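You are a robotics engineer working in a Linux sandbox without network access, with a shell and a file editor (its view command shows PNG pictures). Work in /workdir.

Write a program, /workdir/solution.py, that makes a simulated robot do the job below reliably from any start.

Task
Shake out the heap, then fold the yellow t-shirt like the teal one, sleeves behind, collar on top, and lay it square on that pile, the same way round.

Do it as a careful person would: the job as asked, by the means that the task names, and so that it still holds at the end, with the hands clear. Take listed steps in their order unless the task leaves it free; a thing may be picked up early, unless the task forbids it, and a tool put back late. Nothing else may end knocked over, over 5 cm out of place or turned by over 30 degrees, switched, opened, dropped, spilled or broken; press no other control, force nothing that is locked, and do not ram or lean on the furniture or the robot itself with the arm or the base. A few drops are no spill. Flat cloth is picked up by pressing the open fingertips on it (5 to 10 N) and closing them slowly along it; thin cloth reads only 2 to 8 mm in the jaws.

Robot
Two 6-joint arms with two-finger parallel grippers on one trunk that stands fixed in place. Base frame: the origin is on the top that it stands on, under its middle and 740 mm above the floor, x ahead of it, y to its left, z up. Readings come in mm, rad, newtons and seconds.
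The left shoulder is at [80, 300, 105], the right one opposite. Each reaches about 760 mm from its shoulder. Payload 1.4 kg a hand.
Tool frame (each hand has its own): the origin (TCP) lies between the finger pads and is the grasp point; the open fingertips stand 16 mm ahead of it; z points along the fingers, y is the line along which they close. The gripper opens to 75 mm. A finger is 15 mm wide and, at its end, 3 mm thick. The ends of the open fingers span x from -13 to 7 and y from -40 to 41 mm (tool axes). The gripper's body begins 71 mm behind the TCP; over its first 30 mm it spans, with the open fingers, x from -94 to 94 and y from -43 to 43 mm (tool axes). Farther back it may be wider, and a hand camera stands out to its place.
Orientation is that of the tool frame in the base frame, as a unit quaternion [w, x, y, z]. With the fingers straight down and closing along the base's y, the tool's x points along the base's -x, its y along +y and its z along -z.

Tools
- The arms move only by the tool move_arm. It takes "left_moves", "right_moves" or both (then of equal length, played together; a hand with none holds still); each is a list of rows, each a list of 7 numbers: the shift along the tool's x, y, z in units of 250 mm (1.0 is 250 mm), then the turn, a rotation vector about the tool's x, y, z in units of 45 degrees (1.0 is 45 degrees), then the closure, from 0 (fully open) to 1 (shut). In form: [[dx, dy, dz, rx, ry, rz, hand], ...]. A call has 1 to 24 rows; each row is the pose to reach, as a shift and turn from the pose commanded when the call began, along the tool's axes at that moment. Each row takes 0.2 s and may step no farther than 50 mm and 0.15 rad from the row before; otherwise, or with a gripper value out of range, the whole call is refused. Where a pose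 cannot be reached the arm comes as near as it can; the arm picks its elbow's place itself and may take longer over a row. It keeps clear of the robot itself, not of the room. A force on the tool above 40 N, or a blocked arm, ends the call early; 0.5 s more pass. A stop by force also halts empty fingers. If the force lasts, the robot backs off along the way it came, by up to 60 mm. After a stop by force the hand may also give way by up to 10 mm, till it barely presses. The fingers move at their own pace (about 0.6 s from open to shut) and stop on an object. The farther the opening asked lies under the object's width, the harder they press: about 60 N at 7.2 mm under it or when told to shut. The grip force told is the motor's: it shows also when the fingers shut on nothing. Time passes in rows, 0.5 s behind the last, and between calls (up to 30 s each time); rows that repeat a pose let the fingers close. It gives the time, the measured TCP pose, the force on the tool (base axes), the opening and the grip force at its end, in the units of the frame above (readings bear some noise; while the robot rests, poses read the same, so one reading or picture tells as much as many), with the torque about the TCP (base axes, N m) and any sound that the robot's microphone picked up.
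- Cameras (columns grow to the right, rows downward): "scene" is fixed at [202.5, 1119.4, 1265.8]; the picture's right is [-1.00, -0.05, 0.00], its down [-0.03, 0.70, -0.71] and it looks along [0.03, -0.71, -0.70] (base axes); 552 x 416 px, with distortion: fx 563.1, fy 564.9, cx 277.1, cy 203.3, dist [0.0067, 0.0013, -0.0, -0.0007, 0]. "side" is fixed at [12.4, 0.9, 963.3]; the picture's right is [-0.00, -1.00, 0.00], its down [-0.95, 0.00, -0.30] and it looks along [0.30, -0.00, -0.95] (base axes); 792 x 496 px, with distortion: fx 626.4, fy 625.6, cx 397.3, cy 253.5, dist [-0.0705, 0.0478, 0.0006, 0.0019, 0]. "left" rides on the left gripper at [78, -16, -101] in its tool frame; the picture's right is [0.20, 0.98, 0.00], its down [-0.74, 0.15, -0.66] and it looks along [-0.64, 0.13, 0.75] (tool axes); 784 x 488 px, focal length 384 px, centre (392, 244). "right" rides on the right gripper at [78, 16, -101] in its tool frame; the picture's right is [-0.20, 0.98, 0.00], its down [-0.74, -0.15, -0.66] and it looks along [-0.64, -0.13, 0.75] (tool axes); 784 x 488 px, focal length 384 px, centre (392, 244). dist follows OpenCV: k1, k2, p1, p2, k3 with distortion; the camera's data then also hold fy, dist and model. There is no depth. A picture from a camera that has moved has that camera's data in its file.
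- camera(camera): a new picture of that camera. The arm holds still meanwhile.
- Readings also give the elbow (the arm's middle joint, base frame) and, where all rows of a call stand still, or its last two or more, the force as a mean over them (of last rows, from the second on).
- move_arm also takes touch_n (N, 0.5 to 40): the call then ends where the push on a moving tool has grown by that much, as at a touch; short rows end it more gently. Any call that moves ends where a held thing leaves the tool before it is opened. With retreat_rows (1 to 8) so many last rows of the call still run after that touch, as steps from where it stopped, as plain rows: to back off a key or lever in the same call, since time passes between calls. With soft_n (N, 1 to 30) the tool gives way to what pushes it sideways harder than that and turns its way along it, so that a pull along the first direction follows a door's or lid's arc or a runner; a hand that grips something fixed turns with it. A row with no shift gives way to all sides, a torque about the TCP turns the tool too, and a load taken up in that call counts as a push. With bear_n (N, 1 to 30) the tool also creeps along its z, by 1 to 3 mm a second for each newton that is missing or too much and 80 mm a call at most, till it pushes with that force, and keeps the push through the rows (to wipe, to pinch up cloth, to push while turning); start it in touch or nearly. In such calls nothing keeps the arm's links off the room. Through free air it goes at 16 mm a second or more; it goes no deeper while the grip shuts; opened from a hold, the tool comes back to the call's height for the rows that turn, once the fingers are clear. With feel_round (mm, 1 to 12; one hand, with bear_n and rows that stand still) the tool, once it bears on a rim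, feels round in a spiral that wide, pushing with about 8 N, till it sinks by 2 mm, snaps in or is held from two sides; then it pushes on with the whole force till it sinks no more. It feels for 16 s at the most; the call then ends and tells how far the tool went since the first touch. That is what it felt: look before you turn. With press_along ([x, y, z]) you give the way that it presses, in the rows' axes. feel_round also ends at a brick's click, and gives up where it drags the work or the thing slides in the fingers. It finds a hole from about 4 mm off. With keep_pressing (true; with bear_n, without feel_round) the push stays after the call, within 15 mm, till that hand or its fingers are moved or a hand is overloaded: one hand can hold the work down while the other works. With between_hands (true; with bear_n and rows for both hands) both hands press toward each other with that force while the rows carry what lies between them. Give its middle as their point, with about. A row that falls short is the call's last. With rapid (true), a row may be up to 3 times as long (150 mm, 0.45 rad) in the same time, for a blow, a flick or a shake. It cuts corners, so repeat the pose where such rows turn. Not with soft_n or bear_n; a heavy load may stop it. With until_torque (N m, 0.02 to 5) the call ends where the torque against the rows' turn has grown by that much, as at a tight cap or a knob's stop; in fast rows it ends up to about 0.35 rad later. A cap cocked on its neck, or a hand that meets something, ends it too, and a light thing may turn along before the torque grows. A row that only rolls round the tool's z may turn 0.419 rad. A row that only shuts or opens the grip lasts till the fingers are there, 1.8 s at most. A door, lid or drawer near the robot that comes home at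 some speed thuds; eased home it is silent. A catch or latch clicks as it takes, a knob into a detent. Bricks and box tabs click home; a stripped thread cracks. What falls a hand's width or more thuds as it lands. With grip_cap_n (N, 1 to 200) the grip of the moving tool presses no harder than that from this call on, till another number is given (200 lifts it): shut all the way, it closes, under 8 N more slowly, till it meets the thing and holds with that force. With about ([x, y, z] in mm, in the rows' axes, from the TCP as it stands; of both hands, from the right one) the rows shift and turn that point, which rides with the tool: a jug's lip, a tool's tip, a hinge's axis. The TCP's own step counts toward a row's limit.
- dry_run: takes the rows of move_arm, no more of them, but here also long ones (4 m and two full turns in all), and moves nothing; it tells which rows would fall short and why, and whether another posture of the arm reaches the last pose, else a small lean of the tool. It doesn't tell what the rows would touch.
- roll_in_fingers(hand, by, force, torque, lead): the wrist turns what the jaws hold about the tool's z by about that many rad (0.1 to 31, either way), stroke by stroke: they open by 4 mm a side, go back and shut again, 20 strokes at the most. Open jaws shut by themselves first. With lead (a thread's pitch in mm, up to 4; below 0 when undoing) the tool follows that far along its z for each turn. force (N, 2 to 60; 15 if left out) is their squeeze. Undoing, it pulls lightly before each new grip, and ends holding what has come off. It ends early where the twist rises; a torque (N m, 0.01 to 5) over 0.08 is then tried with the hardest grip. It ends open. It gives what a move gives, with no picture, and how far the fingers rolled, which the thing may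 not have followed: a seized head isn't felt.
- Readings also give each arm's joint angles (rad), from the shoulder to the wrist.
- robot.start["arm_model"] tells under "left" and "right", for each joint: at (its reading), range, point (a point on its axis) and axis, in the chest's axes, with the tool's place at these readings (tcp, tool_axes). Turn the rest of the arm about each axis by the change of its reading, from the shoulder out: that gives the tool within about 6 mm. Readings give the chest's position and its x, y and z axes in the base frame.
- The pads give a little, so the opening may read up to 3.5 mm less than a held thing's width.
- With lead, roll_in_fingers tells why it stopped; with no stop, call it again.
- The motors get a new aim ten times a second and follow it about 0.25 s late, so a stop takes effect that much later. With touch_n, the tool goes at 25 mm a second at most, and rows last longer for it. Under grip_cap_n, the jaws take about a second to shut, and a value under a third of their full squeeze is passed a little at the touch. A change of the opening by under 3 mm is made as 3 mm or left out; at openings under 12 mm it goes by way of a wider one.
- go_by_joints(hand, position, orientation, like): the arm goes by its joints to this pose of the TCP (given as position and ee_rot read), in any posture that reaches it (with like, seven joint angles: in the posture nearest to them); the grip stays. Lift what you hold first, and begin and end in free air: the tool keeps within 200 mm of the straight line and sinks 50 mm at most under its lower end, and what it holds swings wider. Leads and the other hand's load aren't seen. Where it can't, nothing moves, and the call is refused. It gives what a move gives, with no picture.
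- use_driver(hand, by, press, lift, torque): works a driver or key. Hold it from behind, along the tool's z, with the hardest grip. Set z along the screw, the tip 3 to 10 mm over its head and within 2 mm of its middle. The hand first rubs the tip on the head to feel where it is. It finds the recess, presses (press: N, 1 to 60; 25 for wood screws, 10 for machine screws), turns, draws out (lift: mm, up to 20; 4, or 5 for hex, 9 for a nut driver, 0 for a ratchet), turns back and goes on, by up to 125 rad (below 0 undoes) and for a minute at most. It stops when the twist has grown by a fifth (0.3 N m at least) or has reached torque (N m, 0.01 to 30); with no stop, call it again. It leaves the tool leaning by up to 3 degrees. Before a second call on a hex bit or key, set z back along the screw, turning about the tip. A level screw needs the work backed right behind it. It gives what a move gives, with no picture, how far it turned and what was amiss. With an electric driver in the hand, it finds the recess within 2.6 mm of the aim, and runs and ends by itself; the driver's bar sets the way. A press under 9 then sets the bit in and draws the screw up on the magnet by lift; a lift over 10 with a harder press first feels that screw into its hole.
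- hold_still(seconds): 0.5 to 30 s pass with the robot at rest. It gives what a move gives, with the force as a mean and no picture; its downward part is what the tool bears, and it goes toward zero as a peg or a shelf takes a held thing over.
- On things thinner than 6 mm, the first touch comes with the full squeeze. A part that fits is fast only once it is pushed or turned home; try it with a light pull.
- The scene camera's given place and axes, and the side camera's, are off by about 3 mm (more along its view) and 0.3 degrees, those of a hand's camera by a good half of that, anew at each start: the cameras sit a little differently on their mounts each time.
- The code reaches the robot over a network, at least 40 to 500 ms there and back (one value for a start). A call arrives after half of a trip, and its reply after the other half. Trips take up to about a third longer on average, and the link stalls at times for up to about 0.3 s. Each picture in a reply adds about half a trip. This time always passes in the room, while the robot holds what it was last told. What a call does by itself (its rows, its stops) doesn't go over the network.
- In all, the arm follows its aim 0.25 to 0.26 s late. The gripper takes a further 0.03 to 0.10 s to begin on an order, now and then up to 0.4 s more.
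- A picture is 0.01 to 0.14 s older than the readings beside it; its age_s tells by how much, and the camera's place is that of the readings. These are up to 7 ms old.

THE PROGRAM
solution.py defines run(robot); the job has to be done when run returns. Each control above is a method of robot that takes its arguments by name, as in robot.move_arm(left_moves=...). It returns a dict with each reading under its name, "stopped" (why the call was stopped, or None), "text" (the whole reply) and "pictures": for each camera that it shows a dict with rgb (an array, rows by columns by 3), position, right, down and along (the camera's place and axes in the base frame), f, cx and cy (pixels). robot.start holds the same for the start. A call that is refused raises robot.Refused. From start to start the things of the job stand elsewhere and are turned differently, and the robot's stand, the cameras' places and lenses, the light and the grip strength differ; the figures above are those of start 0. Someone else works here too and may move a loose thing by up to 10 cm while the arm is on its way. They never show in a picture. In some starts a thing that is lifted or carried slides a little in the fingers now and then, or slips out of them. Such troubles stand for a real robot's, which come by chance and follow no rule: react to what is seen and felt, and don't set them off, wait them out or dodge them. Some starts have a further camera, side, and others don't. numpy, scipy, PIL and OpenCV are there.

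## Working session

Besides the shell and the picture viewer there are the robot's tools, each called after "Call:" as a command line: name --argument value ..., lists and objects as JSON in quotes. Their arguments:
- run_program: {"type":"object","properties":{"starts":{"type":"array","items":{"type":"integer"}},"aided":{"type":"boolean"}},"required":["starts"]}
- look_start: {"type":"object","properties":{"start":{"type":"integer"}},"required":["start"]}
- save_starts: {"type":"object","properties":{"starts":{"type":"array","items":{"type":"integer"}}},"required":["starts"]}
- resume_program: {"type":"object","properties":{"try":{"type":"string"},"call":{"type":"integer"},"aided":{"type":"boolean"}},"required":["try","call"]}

Start 0 reads:
time: 0.0
left_position: [392.4, 295.7, 122.4]
left_ee_rot: [-0.012, -0.001, 1.0, -0.004]
left_ft_force: [-0.2, -0.6, 0.6]
left_wrist_torque: [-0.02, -0.02, 0.01]
left_finger_gap: 75.0
left_finger_force: 0.0
left_joint angles: [0.009, 0.433, 0.0, 1.311, 1.422, 1.564, 0.01]
left_elbow: [190.9, 298.9, 345.1]
right_position: [392.8, -295.5, 125.7]
right_ee_rot: [-0.017, -0.002, 1.0, 0.004]
right_ft_force: [0.0, -0.7, -0.1]
right_wrist_torque: [0.02, -0.02, 0.04]
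right_finger_gap: 75.0
right_finger_force: 0.1
right_joint angles: [0.009, 0.443, 0.0, 1.285, 1.447, 1.562, 0.005]
right_elbow: [193.2, -298.9, 344.0]
chest position: [0.0, 0.1, 104.9]
chest axes: [[1.0, 0.0, 0.0], [0.0, 1.0, 0.0], [0.0, 0.0, 1.0]]
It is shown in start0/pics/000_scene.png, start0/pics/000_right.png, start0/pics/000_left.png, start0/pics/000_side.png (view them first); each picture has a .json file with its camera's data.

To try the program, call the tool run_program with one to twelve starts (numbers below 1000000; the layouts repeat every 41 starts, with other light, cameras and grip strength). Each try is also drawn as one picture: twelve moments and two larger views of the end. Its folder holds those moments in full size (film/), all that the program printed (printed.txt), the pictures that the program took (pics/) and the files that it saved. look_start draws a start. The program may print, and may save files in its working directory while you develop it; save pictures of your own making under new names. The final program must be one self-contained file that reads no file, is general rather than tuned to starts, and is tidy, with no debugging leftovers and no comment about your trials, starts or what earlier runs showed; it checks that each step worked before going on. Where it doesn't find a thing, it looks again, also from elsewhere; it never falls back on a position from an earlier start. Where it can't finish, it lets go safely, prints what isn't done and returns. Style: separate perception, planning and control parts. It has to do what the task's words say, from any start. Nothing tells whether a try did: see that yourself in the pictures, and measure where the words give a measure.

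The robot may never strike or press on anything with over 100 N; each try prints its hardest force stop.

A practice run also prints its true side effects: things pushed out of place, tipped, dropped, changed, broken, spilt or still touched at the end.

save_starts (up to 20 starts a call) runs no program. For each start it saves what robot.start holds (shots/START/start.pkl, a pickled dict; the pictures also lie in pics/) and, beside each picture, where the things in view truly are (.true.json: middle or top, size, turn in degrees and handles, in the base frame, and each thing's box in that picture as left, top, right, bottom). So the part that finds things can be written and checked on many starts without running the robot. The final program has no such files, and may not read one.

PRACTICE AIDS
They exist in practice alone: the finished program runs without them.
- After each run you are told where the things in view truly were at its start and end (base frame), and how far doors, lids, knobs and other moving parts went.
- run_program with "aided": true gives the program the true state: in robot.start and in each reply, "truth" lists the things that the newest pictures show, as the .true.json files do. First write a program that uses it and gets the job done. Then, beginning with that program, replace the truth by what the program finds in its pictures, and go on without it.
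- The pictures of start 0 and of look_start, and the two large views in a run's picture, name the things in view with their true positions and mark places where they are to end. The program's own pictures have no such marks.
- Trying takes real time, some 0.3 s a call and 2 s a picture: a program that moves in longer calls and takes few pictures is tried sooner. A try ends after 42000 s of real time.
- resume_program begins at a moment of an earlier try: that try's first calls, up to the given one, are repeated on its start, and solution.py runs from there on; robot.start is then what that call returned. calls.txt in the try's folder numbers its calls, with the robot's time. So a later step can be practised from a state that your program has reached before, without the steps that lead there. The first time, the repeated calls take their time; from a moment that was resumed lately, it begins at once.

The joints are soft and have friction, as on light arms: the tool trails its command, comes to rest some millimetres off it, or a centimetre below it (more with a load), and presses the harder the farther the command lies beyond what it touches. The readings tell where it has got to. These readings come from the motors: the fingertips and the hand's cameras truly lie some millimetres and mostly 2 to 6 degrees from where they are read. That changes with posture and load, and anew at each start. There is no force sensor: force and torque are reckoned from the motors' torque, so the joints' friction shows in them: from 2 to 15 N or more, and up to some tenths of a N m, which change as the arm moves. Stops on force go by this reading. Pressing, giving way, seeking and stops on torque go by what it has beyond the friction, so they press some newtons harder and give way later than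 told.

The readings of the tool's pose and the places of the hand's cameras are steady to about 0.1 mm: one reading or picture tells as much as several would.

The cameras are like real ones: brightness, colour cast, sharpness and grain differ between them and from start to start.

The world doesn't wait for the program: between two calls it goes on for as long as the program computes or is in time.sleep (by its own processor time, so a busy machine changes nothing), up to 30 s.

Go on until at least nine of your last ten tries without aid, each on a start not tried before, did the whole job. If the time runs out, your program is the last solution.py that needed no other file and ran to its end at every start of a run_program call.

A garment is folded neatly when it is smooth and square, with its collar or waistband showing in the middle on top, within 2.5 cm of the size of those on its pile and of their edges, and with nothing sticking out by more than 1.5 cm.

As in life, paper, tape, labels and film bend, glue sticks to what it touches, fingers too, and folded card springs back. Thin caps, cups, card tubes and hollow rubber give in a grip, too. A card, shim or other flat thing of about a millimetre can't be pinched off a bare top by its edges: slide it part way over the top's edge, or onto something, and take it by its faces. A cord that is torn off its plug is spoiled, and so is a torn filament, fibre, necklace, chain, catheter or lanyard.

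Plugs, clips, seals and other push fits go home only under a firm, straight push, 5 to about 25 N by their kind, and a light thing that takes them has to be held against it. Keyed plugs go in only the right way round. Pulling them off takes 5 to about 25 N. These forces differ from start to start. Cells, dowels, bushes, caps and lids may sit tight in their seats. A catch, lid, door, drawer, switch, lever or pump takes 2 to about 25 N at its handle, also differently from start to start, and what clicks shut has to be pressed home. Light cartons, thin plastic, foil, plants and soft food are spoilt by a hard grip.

```bash
cd /workdir; ls -laR . | head -50; cat start0/pics/*.json; nproc; free -g; python3 -c "import cv2, scipy, numpy; print(cv2.__version__, scipy.__version__, numpy.__version__)"; pip list 2>/dev/null
```

```text
.:
total 16
drwxr-xr-x  4 agent agent 4096 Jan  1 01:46 .
drwxr-xr-x 22 root  root  4096 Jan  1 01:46 ..
drwxr-xr-x  2 agent agent 4096 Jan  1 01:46 pics
drwxr-xr-x  3 agent agent 4096 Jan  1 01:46 start0

./pics:
total 8
drwxr-xr-x 2 agent agent 4096 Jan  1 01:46 .
drwxr-xr-x 4 agent agent 4096 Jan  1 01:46 ..

./start0:
total 12
drwxr-xr-x 3 agent agent 4096 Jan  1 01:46 .
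drwxr-xr-x 4 agent agent 4096 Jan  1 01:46 ..
drwxr-xr-x 2 agent agent 4096 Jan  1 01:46 pics

./start0/pics:
total 1840
drwxr-xr-x 2 agent agent   4096 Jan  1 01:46 .
drwxr-xr-x 3 agent agent   4096 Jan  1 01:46 ..
-rw-r--r-- 1 agent agent    196 Jan  1  1970 000_left.json
-rw-r--r-- 1 agent agent 378693 Jan  1  1970 000_left.png
-rw-r--r-- 1 agent agent    195 Jan  1  1970 000_right.json
-rw-r--r-- 1 agent agent 540568 Jan  1  1970 000_right.png
-rw-r--r-- 1 agent agent    271 Jan  1  1970 000_scene.json
-rw-r--r-- 1 agent agent 375818 Jan  1  1970 000_scene.png
-rw-r--r-- 1 agent agent    267 Jan  1  1970 000_side.json
-rw-r--r-- 1 agent agent 561143 Jan  1  1970 000_side.png
{"position": [317.2, 280.4, 225.3], "right": [-0.2069, 0.9783, -0.0002], "down": [0.7528, 0.1593, 0.6386], "along": [0.6249, 0.1319, -0.7696], "f": 383.7, "cx": 392.0, "cy": 244.0, "age_s": 0.084}{"position": [317.8, -281.1, 229.7], "right": [0.1983, 0.9802, 0.0033], "down": [0.7599, -0.1559, 0.631], "along": [0.619, -0.1226, -0.7758], "f": 383.7, "cx": 392.0, "cy": 244.0, "age_s": 0.065}{"position": [202.5, 1119.4, 1265.8], "right": [-0.9989, -0.0466, 0.0], "down": [-0.0327, 0.7, -0.7134], "along": [0.0333, -0.7126, -0.7008], "f": 563.1, "cx": 277.1, "cy": 203.3, "fy": 564.9, "dist": [0.0067, 0.0013, -0.0, -0.0007, 0], "model": "radial", "age_s": 0.063}{"position": [12.4, 0.9, 963.3], "right": [-0.0021, -1.0, 0.0], "down": [-0.9529, 0.002, -0.3033], "along": [0.3033, -0.0006, -0.9529], "f": 626.4, "cx": 397.3, "cy": 253.5, "fy": 625.6, "dist": [-0.0705, 0.0478, 0.0006, 0.0019, 0], "model": "radial", "age_s": 0.075}2
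               total        used        free      shared  buff/cache   available
Mem:               3           0           3           0           0           3
Swap:              0           0           0
4.12.0 1.16.1 2.3.5
```

View /workdir/start0/pics/000_scene.png

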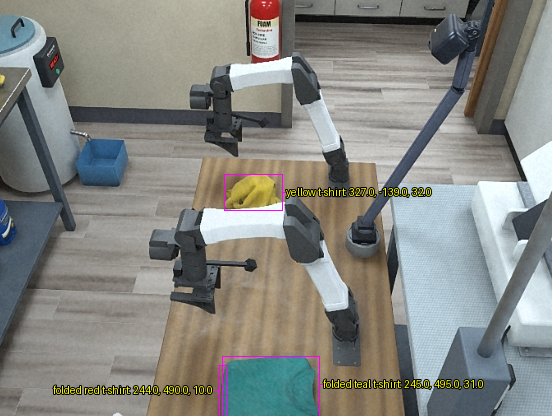

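View /workdir/start0/pics/000_side.png

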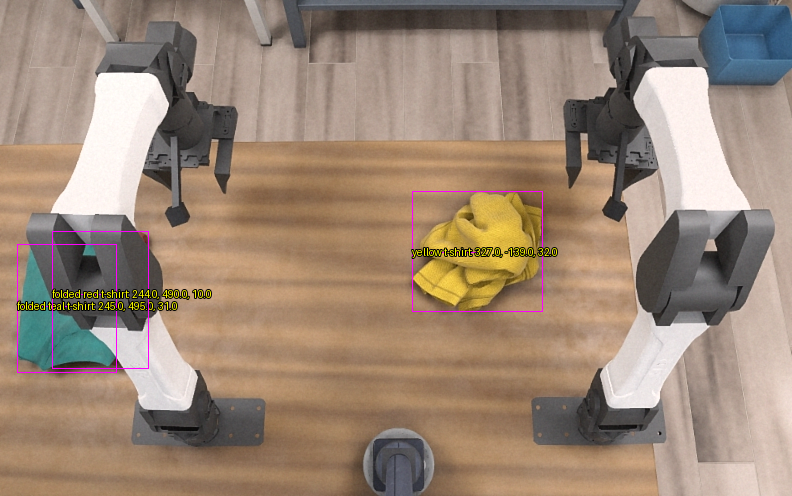

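View /workdir/start0/pics/000_left.png

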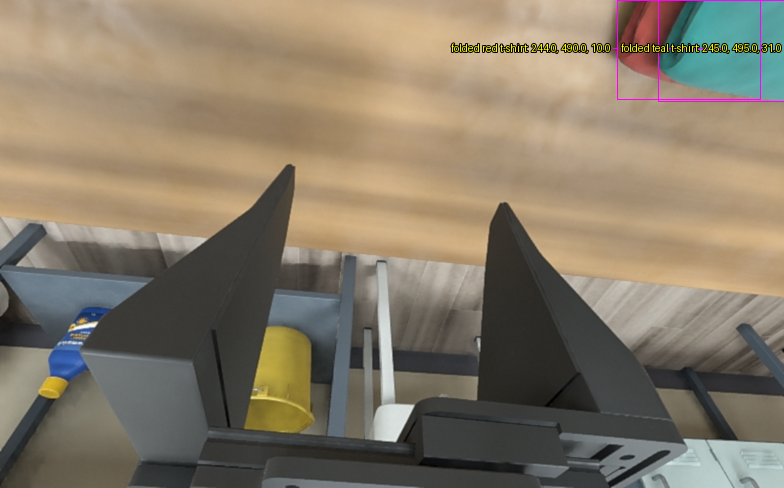

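View /workdir/start0/pics/000_right.png

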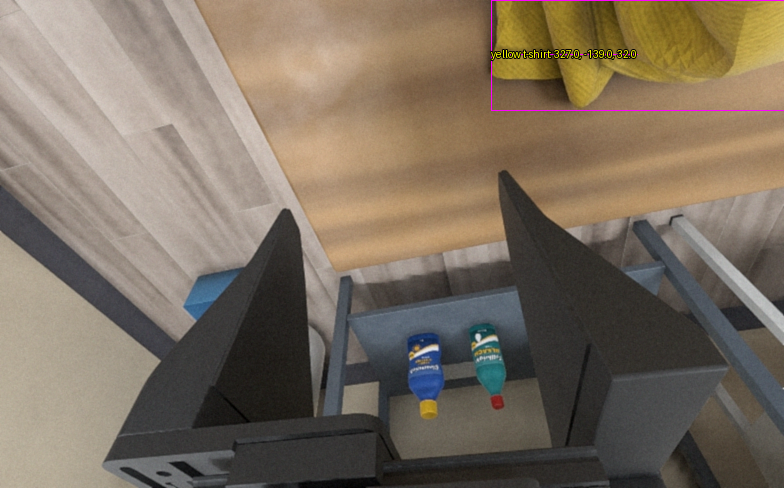

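Call:
save_starts --starts '[0,1,2,3,4,5,6,7,8,9,10,11,12,13,14,15,16,17,18,19]'

```text
shots/0: start.pkl, pics/000_scene.true.json, pics/000_right.true.json, pics/000_left.true.json, pics/000_side.true.json
shots/1: start.pkl, pics/000_scene.true.json, pics/000_right.true.json, pics/000_left.true.json, pics/000_side.true.json
shots/2: start.pkl, pics/000_scene.true.json, pics/000_right.true.json, pics/000_left.true.json, pics/000_side.true.json
shots/3: start.pkl, pics/000_scene.true.json, pics/000_right.true.json, pics/000_left.true.json, pics/000_side.true.json
shots/4: start.pkl, pics/000_scene.true.json, pics/000_right.true.json, pics/000_left.true.json, pics/000_side.true.json
shots/5: start.pkl, pics/000_scene.true.json, pics/000_right.true.json, pics/000_left.true.json, pics/000_side.true.json
shots/6: start.pkl, pics/000_scene.true.json, pics/000_right.true.json, pics/000_left.true.json, pics/000_side.true.json
shots/7: start.pkl, pics/000_scene.true.json, pics/000_right.true.json, pics/000_left.true.json, pics/000_side.true.json
shots/8: start.pkl, pics/000_scene.true.json, pics/000_right.true.json, pics/000_left.true.json, pics/000_side.true.json
shots/9: start.pkl, pics/000_scene.true.json, pics/000_right.true.json, pics/000_left.true.json, pics/000_side.true.json
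shots/10: start.pkl, pics/000_scene.true.json, pics/000_right.true.json, pics/000_left.true.json, pics/000_side.true.json
shots/11: start.pkl, pics/000_scene.true.json, pics/000_right.true.json, pics/000_left.true.json, pics/000_side.true.json
shots/12: start.pkl, pics/000_scene.true.json, pics/000_right.true.json, pics/000_left.true.json, pics/000_side.true.json
shots/13: start.pkl, pics/000_scene.true.json, pics/000_right.true.json, pics/000_left.true.json, pics/000_side.true.json
shots/14: start.pkl, pics/000_scene.true.json, pics/000_right.true.json, pics/000_left.true.json, pics/000_side.true.json
shots/15: start.pkl, pics/000_scene.true.json, pics/000_right.true.json, pics/000_left.true.json, pics/000_side.true.json
shots/16: start.pkl, pics/000_scene.true.json, pics/000_right.true.json, pics/000_left.true.json, pics/000_side.true.json
shots/17: start.pkl, pics/000_scene.true.json, pics/000_right.true.json, pics/000_left.true.json, pics/000_side.true.json
shots/18: start.pkl, pics/000_scene.true.json, pics/000_right.true.json, pics/000_left.true.json, pics/000_side.true.json
shots/19: start.pkl, pics/000_scene.true.json, pics/000_right.true.json, pics/000_left.true.json, pics/000_side.true.json
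```

Call:
look_start --start 1

```text
time: 0.0
left_position: [397.3, 295.3, 125.8]
left_ee_rot: [-0.003, 0.0, 1.0, -0.003]
left_ft_force: [0.5, -1.1, -0.5]
left_wrist_torque: [-0.02, 0.02, 0.01]
left_finger_gap: 75.1
left_finger_force: 0.1
left_joint angles: [0.009, 0.433, 0.0, 1.293, 1.419, 1.564, 0.009]
left_elbow: [190.9, 298.9, 345.0]
right_position: [396.6, -295.7, 124.1]
right_ee_rot: [-0.009, -0.002, 1.0, 0.003]
right_ft_force: [0.2, 1.0, -0.2]
right_wrist_torque: [0.0, -0.01, 0.01]
right_finger_gap: 75.1
right_finger_force: 0.0
right_joint angles: [0.009, 0.443, 0.0, 1.286, 1.429, 1.564, 0.005]
right_elbow: [193.0, -299.0, 342.9]
chest position: [0.2, -0.0, 104.9]
chest axes: [[1.0, 0.0, 0.0], [0.0, 1.0, 0.0], [0.0, 0.0, 1.0]]
pictures: runs/002_start1/pics/000_scene.png, runs/002_start1/pics/000_right.png, runs/002_start1/pics/000_left.png, runs/002_start1/pics/000_side.png
```

Call:
save_starts --starts '[20,21,22,23,24,25,26,27,28,29,30,31,32,33,34,35,36,37,38,39]'

```text
shots/20: start.pkl, pics/000_scene.true.json, pics/000_right.true.json, pics/000_left.true.json, pics/000_side.true.json
shots/21: start.pkl, pics/000_scene.true.json, pics/000_right.true.json, pics/000_left.true.json, pics/000_side.true.json
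shots/22: start.pkl, pics/000_scene.true.json, pics/000_right.true.json, pics/000_left.true.json, pics/000_side.true.json
shots/23: start.pkl, pics/000_scene.true.json, pics/000_right.true.json, pics/000_left.true.json, pics/000_side.true.json
shots/24: start.pkl, pics/000_scene.true.json, pics/000_right.true.json, pics/000_left.true.json, pics/000_side.true.json
shots/25: start.pkl, pics/000_scene.true.json, pics/000_right.true.json, pics/000_left.true.json, pics/000_side.true.json
shots/26: start.pkl, pics/000_scene.true.json, pics/000_right.true.json, pics/000_left.true.json, pics/000_side.true.json
shots/27: start.pkl, pics/000_scene.true.json, pics/000_right.true.json, pics/000_left.true.json, pics/000_side.true.json
shots/28: start.pkl, pics/000_scene.true.json, pics/000_right.true.json, pics/000_left.true.json, pics/000_side.true.json
shots/29: start.pkl, pics/000_scene.true.json, pics/000_right.true.json, pics/000_left.true.json, pics/000_side.true.json
shots/30: start.pkl, pics/000_scene.true.json, pics/000_right.true.json, pics/000_left.true.json, pics/000_side.true.json
shots/31: start.pkl, pics/000_scene.true.json, pics/000_right.true.json, pics/000_left.true.json, pics/000_side.true.json
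shots/32: start.pkl, pics/000_scene.true.json, pics/000_right.true.json, pics/000_left.true.json, pics/000_side.true.json
shots/33: start.pkl, pics/000_scene.true.json, pics/000_right.true.json, pics/000_left.true.json, pics/000_side.true.json
shots/34: start.pkl, pics/000_scene.true.json, pics/000_right.true.json, pics/000_left.true.json, pics/000_side.true.json
shots/35: start.pkl, pics/000_scene.true.json, pics/000_right.true.json, pics/000_left.true.json, pics/000_side.true.json
shots/36: start.pkl, pics/000_scene.true.json, pics/000_right.true.json, pics/000_left.true.json, pics/000_side.true.json
shots/37: start.pkl, pics/000_scene.true.json, pics/000_right.true.json, pics/000_left.true.json, pics/000_side.true.json
shots/38: start.pkl, pics/000_scene.true.json, pics/000_right.true.json, pics/000_left.true.json, pics/000_side.true.json
shots/39: start.pkl, pics/000_scene.true.json, pics/000_right.true.json, pics/000_left.true.json, pics/000_side.true.json
```

```bash
cd /workdir; cat shots/0/pics/000_side.true.json; echo; python3 -c "
import pickle
d=pickle.load(open('shots/0/start.pkl','rb'))
for k,v in d.items():
    if k=='pictures':
        for c,p in v.items(): print(c,{a:(b if a!='rgb' else b.shape) for a,b in p.items()})
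    else: print(k,repr(v))
"
```

```text
{"time_s": 0.0, "things": [{"name": "yellow t-shirt", "centre": [327.0, -139.0, 32.0], "corners": [[279.0, -22.0, 8.0], [229.0, -95.0, 2.0], [398.0, -239.0, 4.0], [428.0, -190.0, 4.0]], "top_z": 111.0, "own_corners": [[406.0, -135.0, 1.0], [334.0, -144.0, 1.0], [278.0, -41.0, 1.0], [382.0, -216.0, 1.0]], "lies_open": 0.21, "neck": [243.0, -117.0, 5.0], "box": [412, 191, 542, 311]}, {"name": "folded teal t-shirt", "centre": [245.0, 495.0, 31.0], "size": [189.0, 229.0, 21.0], "yaw": 94.0, "tilt": 0, "foot_top_z": [21.0, 42.0], "box": [17, 244, 116, 372]}, {"name": "folded red t-shirt", "centre": [244.0, 490.0, 10.0], "size": [189.0, 229.0, 21.0], "yaw": 91.0, "tilt": 0, "foot_top_z": [-2.0, 22.0], "box": [52, 231, 148, 368]}]}
stopped None
text 'time: 0.0\nleft_position: [392.4, 295.7, 122.4]\nleft_ee_rot: [-0.012, -0.001, 1.0, -0.004]\nleft_ft_force: [-0.2, -0.6, 0.6]\nleft_wrist_torque: [-0.02, -0.02, 0.01]\nleft_finger_gap: 75.0\nleft_finger_force: 0.0\nleft_joint angles: [0.009, 0.433, 0.0, 1.311, 1.422, 1.564, 0.01]\nleft_elbow: [190.9, 298.9, 345.1]\nright_position: [392.8, -295.5, 125.7]\nright_ee_rot: [-0.017, -0.002, 1.0, 0.004]\nright_ft_force: [0.0, -0.7, -0.1]\nright_wrist_torque: [0.02, -0.02, 0.04]\nright_finger_gap: 75.0\nright_finger_force: 0.1\nright_joint angles: [0.009, 0.443, 0.0, 1.285, 1.447, 1.562, 0.005]\nright_elbow: [193.2, -298.9, 344.0]\nchest position: [0.0, 0.1, 104.9]\nchest axes: [[1.0, 0.0, 0.0], [0.0, 1.0, 0.0], [0.0, 0.0, 1.0]]'
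time 0.0
left_position [392.4, 295.7, 122.4]
left_ee_rot [-0.012, -0.001, 1.0, -0.004]
left_ft_force [-0.2, -0.6, 0.6]
left_wrist_torque [-0.02, -0.02, 0.01]
left_finger_gap 75.0
left_finger_force 0.0
left_joint angles [0.009, 0.433, 0.0, 1.311, 1.422, 1.564, 0.01]
left_elbow [190.9, 298.9, 345.1]
right_position [392.8, -295.5, 125.7]
right_ee_rot [-0.017, -0.002, 1.0, 0.004]
right_ft_force [0.0, -0.7, -0.1]
right_wrist_torque [0.02, -0.02, 0.04]
right_finger_gap 75.0
right_finger_force 0.1
right_joint angles [0.009, 0.443, 0.0, 1.285, 1.447, 1.562, 0.005]
right_elbow [193.2, -298.9, 344.0]
chest position [0.0, 0.1, 104.9]
chest axes [[1.0, 0.0, 0.0], [0.0, 1.0, 0.0], [0.0, 0.0, 1.0]]
scene {'position': array([ 202.5, 1119.4, 1265.8]), 'right': array([-0.9989, -0.0466,  0.    ]), 'down': array([-0.0327,  0.7   , -0.7134]), 'along': array([ 0.0333, -0.7126, -0.7008]), 'f': 563.1, 'cx': 277.1, 'cy': 203.3, 'fy': 564.9, 'dist': array([ 0.0067,  0.0013, -0.    , -0.0007,  0.    ]), 'model': 'radial', 'age_s': 0.063, 'rgb': (416, 552, 3)}
right {'position': array([ 317.8, -281.1,  229.7]), 'right': array([0.1983, 0.9802, 0.0033]), 'down': array([ 0.7599, -0.1559,  0.631 ]), 'along': array([ 0.619 , -0.1226, -0.7758]), 'f': 383.7, 'cx': 392.0, 'cy': 244.0, 'age_s': 0.065, 'rgb': (488, 784, 3)}
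left {'position': array([317.2, 280.4, 225.3]), 'right': array([-2.069e-01,  9.783e-01, -2.000e-04]), 'down': array([0.7528, 0.1593, 0.6386]), 'along': array([ 0.6249,  0.1319, -0.7696]), 'f': 383.7, 'cx': 392.0, 'cy': 244.0, 'age_s': 0.084, 'rgb': (488, 784, 3)}
side {'position': array([1.240e+01, 9.000e-01, 9.633e+02]), 'right': array([-0.0021, -1.    ,  0.    ]), 'down': array([-0.9529,  0.002 , -0.3033]), 'along': array([ 3.033e-01, -6.000e-04, -9.529e-01]), 'f': 626.4, 'cx': 397.3, 'cy': 253.5, 'fy': 625.6, 'dist': array([-0.0705,  0.0478,  0.0006,  0.0019,  0.    ]), 'model': 'radial', 'age_s': 0.075, 'rgb': (496, 792, 3)}
arm_model {'left': {'at': [0.0082, 0.43249, 0.0, 1.31144, 1.42175, 1.56416, 0.01047], 'range': [[-2.58309, 3.01942], [-1.53589, 2.05949], [0.0, 0.0], [0.03491, 3.05433], [-1.53589, 1.53589], [0.03491, 3.10669], [-2.05949, 2.05949]], 'point': [[60.0, 300.0, -40.9], [80.0, 299.8, 0.0], [80.0, 299.8, 0.0], [190.6, 298.9, 239.7], [442.3, 296.8, 256.7], [480.0, 296.5, 181.7], [439.7, 296.6, 147.4]], 'axis': [[0.0, 0.0, -1.0], [0.0082, 1.0, 0.0], [0.0, 0.0, 0.0], [0.0082, 1.0, 0.0], [0.0082, 1.0, 0.0], [0.9997, -0.0082, -0.024], [0.024, 0.0065, 0.9997]], 'slides': [False, False, False, False, False, False, False], 'tcp': [392.5, 295.7, 17.5], 'tool_axes': [[-0.9997, -0.0022, 0.024], [-0.0023, 1.0, -0.0064], [-0.024, -0.0065, -0.9997]]}, 'right': {'at': [0.00855, 0.44296, 0.0, 1.28491, 1.44653, 1.56224, 0.00559], 'range': [[-2.58309, 3.01942], [-1.53589, 2.05949], [0.0, 0.0], [0.03491, 3.05433], [-1.53589, 1.53589], [0.03491, 3.10669], [-2.05949, 2.05949]], 'point': [[60.0, -300.0, -40.9], [80.0, -299.8, 0.0], [80.0, -299.8, 0.0], [193.1, -298.8, 238.6], [444.5, -296.7, 259.5], [481.6, -296.4, 184.2], [440.9, -296.4, 150.3]], 'axis': [[0.0, 0.0, 1.0], [-0.0086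, 1.0, 0.0], [0.0, 0.0, 0.0], [-0.0086, 1.0, 0.0], [-0.0086, 1.0, 0.0], [-0.9994, -0.0086, 0.0327], [-0.0328, 0.0083, -0.9994]], 'slides': [False, False, False, False, False, False, False], 'tcp': [392.7, -295.5, 20.8], 'tool_axes': [[-0.9995, -0.003, 0.0328], [-0.0027, 1.0, 0.0084], [-0.0328, 0.0083, -0.9994]]}}
```

```bash
cd /workdir; python3 -c "
import pickle,json,glob,os
import numpy as np
from PIL import Image, ImageDraw
for s in range(40):
    d=pickle.load(open(f'shots/{s}/start.pkl','rb'))
    th={}
    for f in glob.glob(f'shots/{s}/pics/*.true.json'):
        for t in json.load(open(f))['things']: th[t['name']]=t
    print(s,[ (c,p['rgb'].shape[:2],round(p['f'])) for c,p in d['pictures'].items() if c in('scene','side')], d['pictures']['scene']['position'], d['pictures']['side']['position'] if 'side' in d['pictures'] else None)
    for n,t in th.items(): print('    ',n,t['centre'],t.get('size'),t.get('yaw'),t.get('top_z'),t.get('lies_open'))
"
```

```text
0 [('scene', (416, 552), 563), ('side', (496, 792), 626)] [ 202.5 1119.4 1265.8] [1.240e+01 9.000e-01 9.633e+02]
     yellow t-shirt [327.0, -139.0, 32.0] None None 111.0 0.21
     folded teal t-shirt [245.0, 495.0, 31.0] [189.0, 229.0, 21.0] 94.0 None None
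     folded red t-shirt [244.0, 490.0, 10.0] [189.0, 229.0, 21.0] 91.0 None None
1 [('scene', (416, 552), 563), ('side', (496, 792), 447)] [1018.3 -152.9 1004.8] [331.8  97.  980.4]
     yellow t-shirt [333.0, -221.0, 32.0] None None 111.0 0.2
     folded teal t-shirt [330.0, 400.0, 31.0] [189.0, 229.0, 21.0] 66.0 None None
     folded red t-shirt [332.0, 391.0, 10.0] [189.0, 229.0, 21.0] 64.0 None None
2 [('scene', (416, 552), 563), ('side', (496, 792), 607)] [ 674.2 -360.3  768.7] [262.9  56.3 996.5]
     yellow t-shirt [327.0, -139.0, 32.0] None None 111.0 0.21
     folded teal t-shirt [244.0, 514.0, 31.0] [189.0, 229.0, 21.0] 95.0 None None
     folded red t-shirt [243.0, 508.0, 10.0] [189.0, 229.0, 21.0] 92.0 None None
3 [('scene', (416, 552), 563), ('side', (496, 792), 597)] [ -51.3 -562.3  702. ] [106.2 136.8 977.9]
     yellow t-shirt [333.0, -221.0, 32.0] None None 111.0 0.2
     folded teal t-shirt [259.0, 434.0, 31.0] [189.0, 229.0, 21.0] 96.0 None None
     folded red t-shirt [259.0, 427.0, 10.0] [189.0, 229.0, 21.0] 94.0 None None
4 [('scene', (416, 552), 423), ('side', (496, 792), 626)] [265.2 544.4 774. ] [ 221.4 -110.8  984.7]
     yellow t-shirt [327.0, -239.0, 32.0] None None 111.0 0.21
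     folded teal t-shirt [299.0, 368.0, 31.0] [189.0, 229.0, 21.0] 82.0 None None
     folded red t-shirt [301.0, 370.0, 10.0] [189.0, 229.0, 21.0] 79.0 None None
5 [('scene', (416, 552), 563), ('side', (496, 792), 626)] [-180.8  330.8  806.4] [ 412.5 -106.6  964.1]
     yellow t-shirt [333.0, -121.0, 32.0] None None 111.0 0.2
     folded red t-shirt [217.0, 500.0, 10.0] [189.0, 229.0, 21.0] 90.0 None None
     folded teal t-shirt [216.0, 504.0, 31.0] [189.0, 229.0, 21.0] 93.0 None None
6 [('scene', (416, 552), 563), ('side', (496, 792), 626)] [ 133.2 1112.  1257.2] [ 242.4 -116.1  983.6]
     yellow t-shirt [327.0, -239.0, 32.0] None None 111.0 0.21
     folded teal t-shirt [324.0, 461.0, 31.0] [189.0, 229.0, 21.0] 88.0 None None
     folded red t-shirt [326.0, 460.0, 10.0] [189.0, 229.0, 21.0] 86.0 None None
7 [('scene', (416, 552), 563), ('side', (496, 792), 453)] [-165.2 -554.6  634.5] [327.5 180.4 969. ]
     yellow t-shirt [333.0, -221.0, 32.0] None None 111.0 0.2
     folded teal t-shirt [287.0, 424.0, 31.0] [189.0, 229.0, 21.0] 112.0 None None
     folded red t-shirt [290.0, 421.0, 10.0] [189.0, 229.0, 21.0] 109.0 None None
8 [('scene', (416, 552), 563), ('side', (496, 792), 562)] [750.8 -28.5 790. ] [126.7 156.2 975.2]
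     yellow t-shirt [333.0, -221.0, 32.0] None None 111.0 0.2
     folded teal t-shirt [300.0, 417.0, 31.0] [189.0, 229.0, 21.0] 68.0 None None
     folded red t-shirt [301.0, 409.0, 10.0] [189.0, 229.0, 21.0] 66.0 None None
9 [('scene', (416, 552), 563), ('side', (496, 792), 453)] [ -76.3 -594.8  648. ] [320.4  54.1 987.5]
     yellow t-shirt [333.0, -221.0, 32.0] None None 111.0 0.2
     folded teal t-shirt [284.0, 352.0, 31.0] [189.0, 229.0, 21.0] 119.0 None None
     folded red t-shirt [288.0, 353.0, 10.0] [189.0, 229.0, 21.0] 117.0 None None
10 [('scene', (416, 552), 563), ('side', (496, 792), 626)] [-89.8 513.4 729.1] [188.5 -55.  993.1]
     yellow t-shirt [333.0, -221.0, 32.0] None None 111.0 0.2
     folded teal t-shirt [326.0, 460.0, 31.0] [189.0, 229.0, 21.0] 117.0 None None
     folded red t-shirt [329.0, 461.0, 10.0] [189.0, 229.0, 21.0] 114.0 None None
11 [('scene', (416, 552), 429), ('side', (496, 792), 544)] [309.  590.2 722.2] [ 246.4 -135.2  979.8]
     yellow t-shirt [327.0, -239.0, 32.0] None None 111.0 0.21
     folded teal t-shirt [283.0, 356.0, 31.0] [189.0, 229.0, 21.0] 108.0 None None
     folded red t-shirt [285.0, 350.0, 10.0] [189.0, 229.0, 21.0] 106.0 None None
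12 [('scene', (416, 552), 427), ('side', (496, 792), 626)] [214.3 493.5 816.9] [  68.3  -14.  1326. ]
     yellow t-shirt [327.0, -239.0, 32.0] None None 111.0 0.21
     folded teal t-shirt [285.0, 349.0, 31.0] [189.0, 229.0, 21.0] 109.0 None None
     folded red t-shirt [287.0, 343.0, 10.0] [189.0, 229.0, 21.0] 106.0 None None
13 [('scene', (416, 552), 563), ('side', (496, 792), 626)] [834.  -40.4 741. ] [-51.8  43.5 925.5]
     yellow t-shirt [327.0, -239.0, 32.0] None None 111.0 0.21
     folded teal t-shirt [322.0, 374.0, 31.0] [189.0, 229.0, 21.0] 121.0 None None
     folded red t-shirt [326.0, 376.0, 10.0] [189.0, 229.0, 21.0] 119.0 None None
14 [('scene', (416, 552), 479), ('side', (496, 792), 626)] [ 256.7 -583.3  742.1] [-93.7 -43.6 930.7]
     yellow t-shirt [333.0, -121.0, 32.0] None None 111.0 0.2
     folded red t-shirt [191.0, 536.0, 10.0] [189.0, 229.0, 21.0] 73.0 None None
     folded teal t-shirt [189.0, 538.0, 31.0] [189.0, 229.0, 21.0] 76.0 None None
15 [('scene', (416, 552), 556), ('side', (496, 792), 626)] [814.3 -95.  759.3] [172.5 -27.4 988.3]
     yellow t-shirt [327.0, -239.0, 32.0] None None 111.0 0.21
     folded teal t-shirt [267.0, 451.0, 31.0] [189.0, 229.0, 21.0] 102.0 None None
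     folded red t-shirt [267.0, 442.0, 10.0] [189.0, 229.0, 21.0] 99.0 None None
16 [('scene', (416, 552), 563), ('side', (496, 792), 476)] [ 157.5 -577.2  730. ] [242.7 142.5 980. ]
     yellow t-shirt [327.0, -239.0, 32.0] None None 111.0 0.21
     folded teal t-shirt [340.0, 322.0, 31.0] [189.0, 229.0, 21.0] 70.0 None None
     folded red t-shirt [341.0, 315.0, 10.0] [189.0, 229.0, 21.0] 67.0 None None
17 [('scene', (416, 552), 563), ('side', (496, 792), 626)] [ 693.9 -214.6  800.9] [  7.2  21.5 966.5]
     yellow t-shirt [333.0, -121.0, 32.0] None None 111.0 0.2
     folded red t-shirt [214.0, 533.0, 10.0] [189.0, 229.0, 21.0] 67.0 None None
     folded teal t-shirt [213.0, 540.0, 31.0] [189.0, 229.0, 21.0] 70.0 None None
18 [('scene', (416, 552), 482), ('side', (496, 792), 451)] [ 250.9 -577.2  753.4] [277.2  88.8 990.8]
     yellow t-shirt [333.0, -121.0, 32.0] None None 111.0 0.2
     folded red t-shirt [222.0, 562.0, 10.0] [189.0, 229.0, 21.0] 77.0 None None
     folded teal t-shirt [220.0, 561.0, 31.0] [189.0, 229.0, 21.0] 79.0 None None
19 [('scene', (416, 552), 563), ('side', (496, 792), 626)] [  16.9 -876.6  916.2] [103.9  33.7 987.9]
     yellow t-shirt [333.0, -121.0, 32.0] None None 111.0 0.2
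     folded red t-shirt [218.0, 528.0, 10.0] [189.0, 229.0, 21.0] 109.0 None None
     folded teal t-shirt [216.0, 532.0, 31.0] [189.0, 229.0, 21.0] 112.0 None None
20 [('scene', (416, 552), 563), ('side', (496, 792), 626)] [-109.8  398.4  807.5] [ 164.8  101.5 1339.4]
     yellow t-shirt [333.0, -121.0, 32.0] None None 111.0 0.2
     folded red t-shirt [247.0, 498.0, 10.0] [189.0, 229.0, 21.0] 67.0 None None
     folded teal t-shirt [245.0, 505.0, 31.0] [189.0, 229.0, 21.0] 70.0 None None
21 [('scene', (416, 552), 563), ('side', (496, 792), 626)] [ 172.6  741.1 1062.9] [  5.7 106.4 942.6]
     yellow t-shirt [327.0, -239.0, 32.0] None None 111.0 0.21
     folded teal t-shirt [287.0, 423.0, 31.0] [189.0, 229.0, 21.0] 71.0 None None
     folded red t-shirt [289.0, 417.0, 10.0] [189.0, 229.0, 21.0] 69.0 None None
22 [('scene', (416, 552), 419), ('side', (496, 792), 626)] [313.5 557.5 757. ] [-53.2   8.  926.3]
     yellow t-shirt [327.0, -239.0, 32.0] None None 111.0 0.21
     folded teal t-shirt [337.0, 322.0, 31.0] [189.0, 229.0, 21.0] 117.0 None None
     folded red t-shirt [340.0, 322.0, 10.0] [189.0, 229.0, 21.0] 114.0 None None
23 [('scene', (416, 552), 563), ('side', (496, 792), 626)] [819.3  83.1 748.3] [-54.  -11.1 939.9]
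     yellow t-shirt [327.0, -139.0, 32.0] None None 111.0 0.21
     folded red t-shirt [246.0, 563.0, 10.0] [189.0, 229.0, 21.0] 68.0 None None
     folded teal t-shirt [244.0, 570.0, 31.0] [189.0, 229.0, 21.0] 70.0 None None
24 [('scene', (416, 552), 563), ('side', (496, 792), 626)] [758.  -46.9 783.3] [100.9   1.1 987.5]
     yellow t-shirt [333.0, -221.0, 32.0] None None 111.0 0.2
     folded teal t-shirt [284.0, 406.0, 31.0] [189.0, 229.0, 21.0] 65.0 None None
     folded red t-shirt [286.0, 397.0, 10.0] [189.0, 229.0, 21.0] 62.0 None None
25 [('scene', (416, 552), 563), ('side', (496, 792), 468)] [   2.8 -722.3 1065.3] [206.   63.9 992.9]
     yellow t-shirt [333.0, -221.0, 32.0] None None 111.0 0.2
     folded teal t-shirt [260.0, 313.0, 31.0] [189.0, 229.0, 21.0] 97.0 None None
     folded red t-shirt [260.0, 306.0, 10.0] [189.0, 229.0, 21.0] 94.0 None None
26 [('scene', (416, 552), 563), ('side', (496, 792), 582)] [697.4  10.2 833.2] [108.3  43.9 986.3]
     yellow t-shirt [333.0, -221.0, 32.0] None None 111.0 0.2
     folded teal t-shirt [335.0, 362.0, 31.0] [189.0, 229.0, 21.0] 101.0 None None
     folded red t-shirt [336.0, 353.0, 10.0] [189.0, 229.0, 21.0] 99.0 None None
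27 [('scene', (416, 552), 563), ('side', (496, 792), 626)] [  -2.8 -600.5  678.8] [ 43.1 102.9 969.7]
     yellow t-shirt [333.0, -221.0, 32.0] None None 111.0 0.2
     folded teal t-shirt [333.0, 407.0, 31.0] [189.0, 229.0, 21.0] 116.0 None None
     folded red t-shirt [337.0, 407.0, 10.0] [189.0, 229.0, 21.0] 113.0 None None
28 [('scene', (416, 552), 563), ('side', (496, 792), 626)] [ 260.9 -650.9  651.3] [ 81.9  32.1 973.6]
     yellow t-shirt [327.0, -239.0, 32.0] None None 111.0 0.21
     folded teal t-shirt [349.0, 468.0, 31.0] [189.0, 229.0, 21.0] 105.0 None None
     folded red t-shirt [350.0, 459.0, 10.0] [189.0, 229.0, 21.0] 102.0 None None
29 [('scene', (416, 552), 563), ('side', (496, 792), 626)] [ -40.8 -407.2  833.3] [  40.3  107.  1325.5]
     yellow t-shirt [333.0, -121.0, 32.0] None None 111.0 0.2
     folded teal t-shirt [224.0, 482.0, 31.0] [189.0, 229.0, 21.0] 103.0 None None
     folded red t-shirt [225.0, 472.0, 10.0] [189.0, 229.0, 21.0] 100.0 None None
30 [('scene', (416, 552), 563), ('side', (496, 792), 626)] [ 183.2 -577.3  735.4] [ 99.1  83.6 973.1]
     yellow t-shirt [327.0, -239.0, 32.0] None None 111.0 0.21
     folded teal t-shirt [324.0, 399.0, 31.0] [189.0, 229.0, 21.0] 73.0 None None
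     folded red t-shirt [326.0, 395.0, 10.0] [189.0, 229.0, 21.0] 70.0 None None
31 [('scene', (416, 552), 563), ('side', (496, 792), 495)] [-78.2 553.4 694.9] [351.   71.1 980.6]
     yellow t-shirt [333.0, -221.0, 32.0] None None 111.0 0.2
     folded teal t-shirt [351.0, 460.0, 31.0] [189.0, 229.0, 21.0] 89.0 None None
     folded red t-shirt [353.0, 459.0, 10.0] [189.0, 229.0, 21.0] 86.0 None None
32 [('scene', (416, 552), 563), ('side', (496, 792), 583)] [ -84.8 -620.5  605.4] [ 98.4 175.6 967.4]
     yellow t-shirt [333.0, -221.0, 32.0] None None 111.0 0.2
     folded teal t-shirt [277.0, 357.0, 31.0] [189.0, 229.0, 21.0] 96.0 None None
     folded red t-shirt [277.0, 351.0, 10.0] [189.0, 229.0, 21.0] 93.0 None None
33 [('scene', (416, 552), 501), ('side', (496, 792), 626)] [147.3 497.2 815.1] [ 166.2   10.1 1346.4]
     yellow t-shirt [327.0, -139.0, 32.0] None None 111.0 0.21
     folded red t-shirt [205.0, 560.0, 10.0] [189.0, 229.0, 21.0] 91.0 None None
     folded teal t-shirt [205.0, 565.0, 31.0] [189.0, 229.0, 21.0] 93.0 None None
34 [('scene', (416, 552), 455), ('side', (496, 792), 626)] [275.4 501.5 819.2] [ 168.  -130.9  983.5]
     yellow t-shirt [327.0, -139.0, 32.0] None None 111.0 0.21
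     folded red t-shirt [232.0, 532.0, 10.0] [189.0, 229.0, 21.0] 70.0 None None
     folded teal t-shirt [230.0, 536.0, 31.0] [189.0, 229.0, 21.0] 73.0 None None
35 [('scene', (416, 552), 563), ('side', (496, 792), 626)] [ 893.8 -167.7  592.4] [ 89.1  50.6 983.6]
     yellow t-shirt [333.0, -121.0, 32.0] None None 111.0 0.2
     folded red t-shirt [217.0, 516.0, 10.0] [189.0, 229.0, 21.0] 75.0 None None
     folded teal t-shirt [215.0, 517.0, 31.0] [189.0, 229.0, 21.0] 77.0 None None
36 [('scene', (416, 552), 563), ('side', (496, 792), 501)] [871.8 -21.7 700.6] [ 271.7 -191.   969.1]
     yellow t-shirt [327.0, -239.0, 32.0] None None 111.0 0.21
     folded teal t-shirt [297.0, 417.0, 31.0] [189.0, 229.0, 21.0] 112.0 None None
     folded red t-shirt [300.0, 413.0, 10.0] [189.0, 229.0, 21.0] 109.0 None None
37 [('scene', (416, 552), 466), ('side', (496, 792), 626)] [ 303.3 -568.7  754.6] [ -1.7  -9.4 965.6]
     yellow t-shirt [333.0, -121.0, 32.0] None None 111.0 0.2
     folded red t-shirt [204.0, 522.0, 10.0] [189.0, 229.0, 21.0] 101.0 None None
     folded teal t-shirt [203.0, 531.0, 31.0] [189.0, 229.0, 21.0] 104.0 None None
38 [('scene', (416, 552), 563), ('side', (496, 792), 626)] [-229.7 -818.4  876.4] [487.9 177.6 928.5]
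     yellow t-shirt [333.0, -221.0, 32.0] None None 111.0 0.2
     folded teal t-shirt [344.0, 441.0, 31.0] [189.0, 229.0, 21.0] 109.0 None None
     folded red t-shirt [346.0, 435.0, 10.0] [189.0, 229.0, 21.0] 106.0 None None
39 [('scene', (416, 552), 563), ('side', (496, 792), 626)] [-291.6 -667.7  986.5] [  85.8 -156.2  970.7]
     yellow t-shirt [333.0, -221.0, 32.0] None None 111.0 0.2
     folded teal t-shirt [287.0, 433.0, 31.0] [189.0, 229.0, 21.0] 100.0 None None
     folded red t-shirt [287.0, 424.0, 10.0] [189.0, 229.0, 21.0] 97.0 None None
```

```bash
cd /workdir; mkdir -p tmp; python3 -c "
import pickle
import numpy as np, cv2
for cam in ['scene','side']:
  for b in range(2):
    ims=[]
    for s in range(b*20,b*20+20):
        d=pickle.load(open(f'shots/{s}/start.pkl','rb'))
        im=d['pictures'][cam]['rgb'] if cam in d['pictures'] else np.zeros((10,10,3),np.uint8)
        im=cv2.resize(im,(400,280),interpolation=cv2.INTER_AREA).copy()
        cv2.putText(im,str(s),(5,20),0,0.7,(255,0,0),2)
        ims.append(im)
    M=np.vstack([np.hstack(ims[i*5:i*5+5]) for i in range(4)])
    cv2.imwrite(f'tmp/{cam}{b}.png',M[...,::-1])
"
```

```text
(no output)
```

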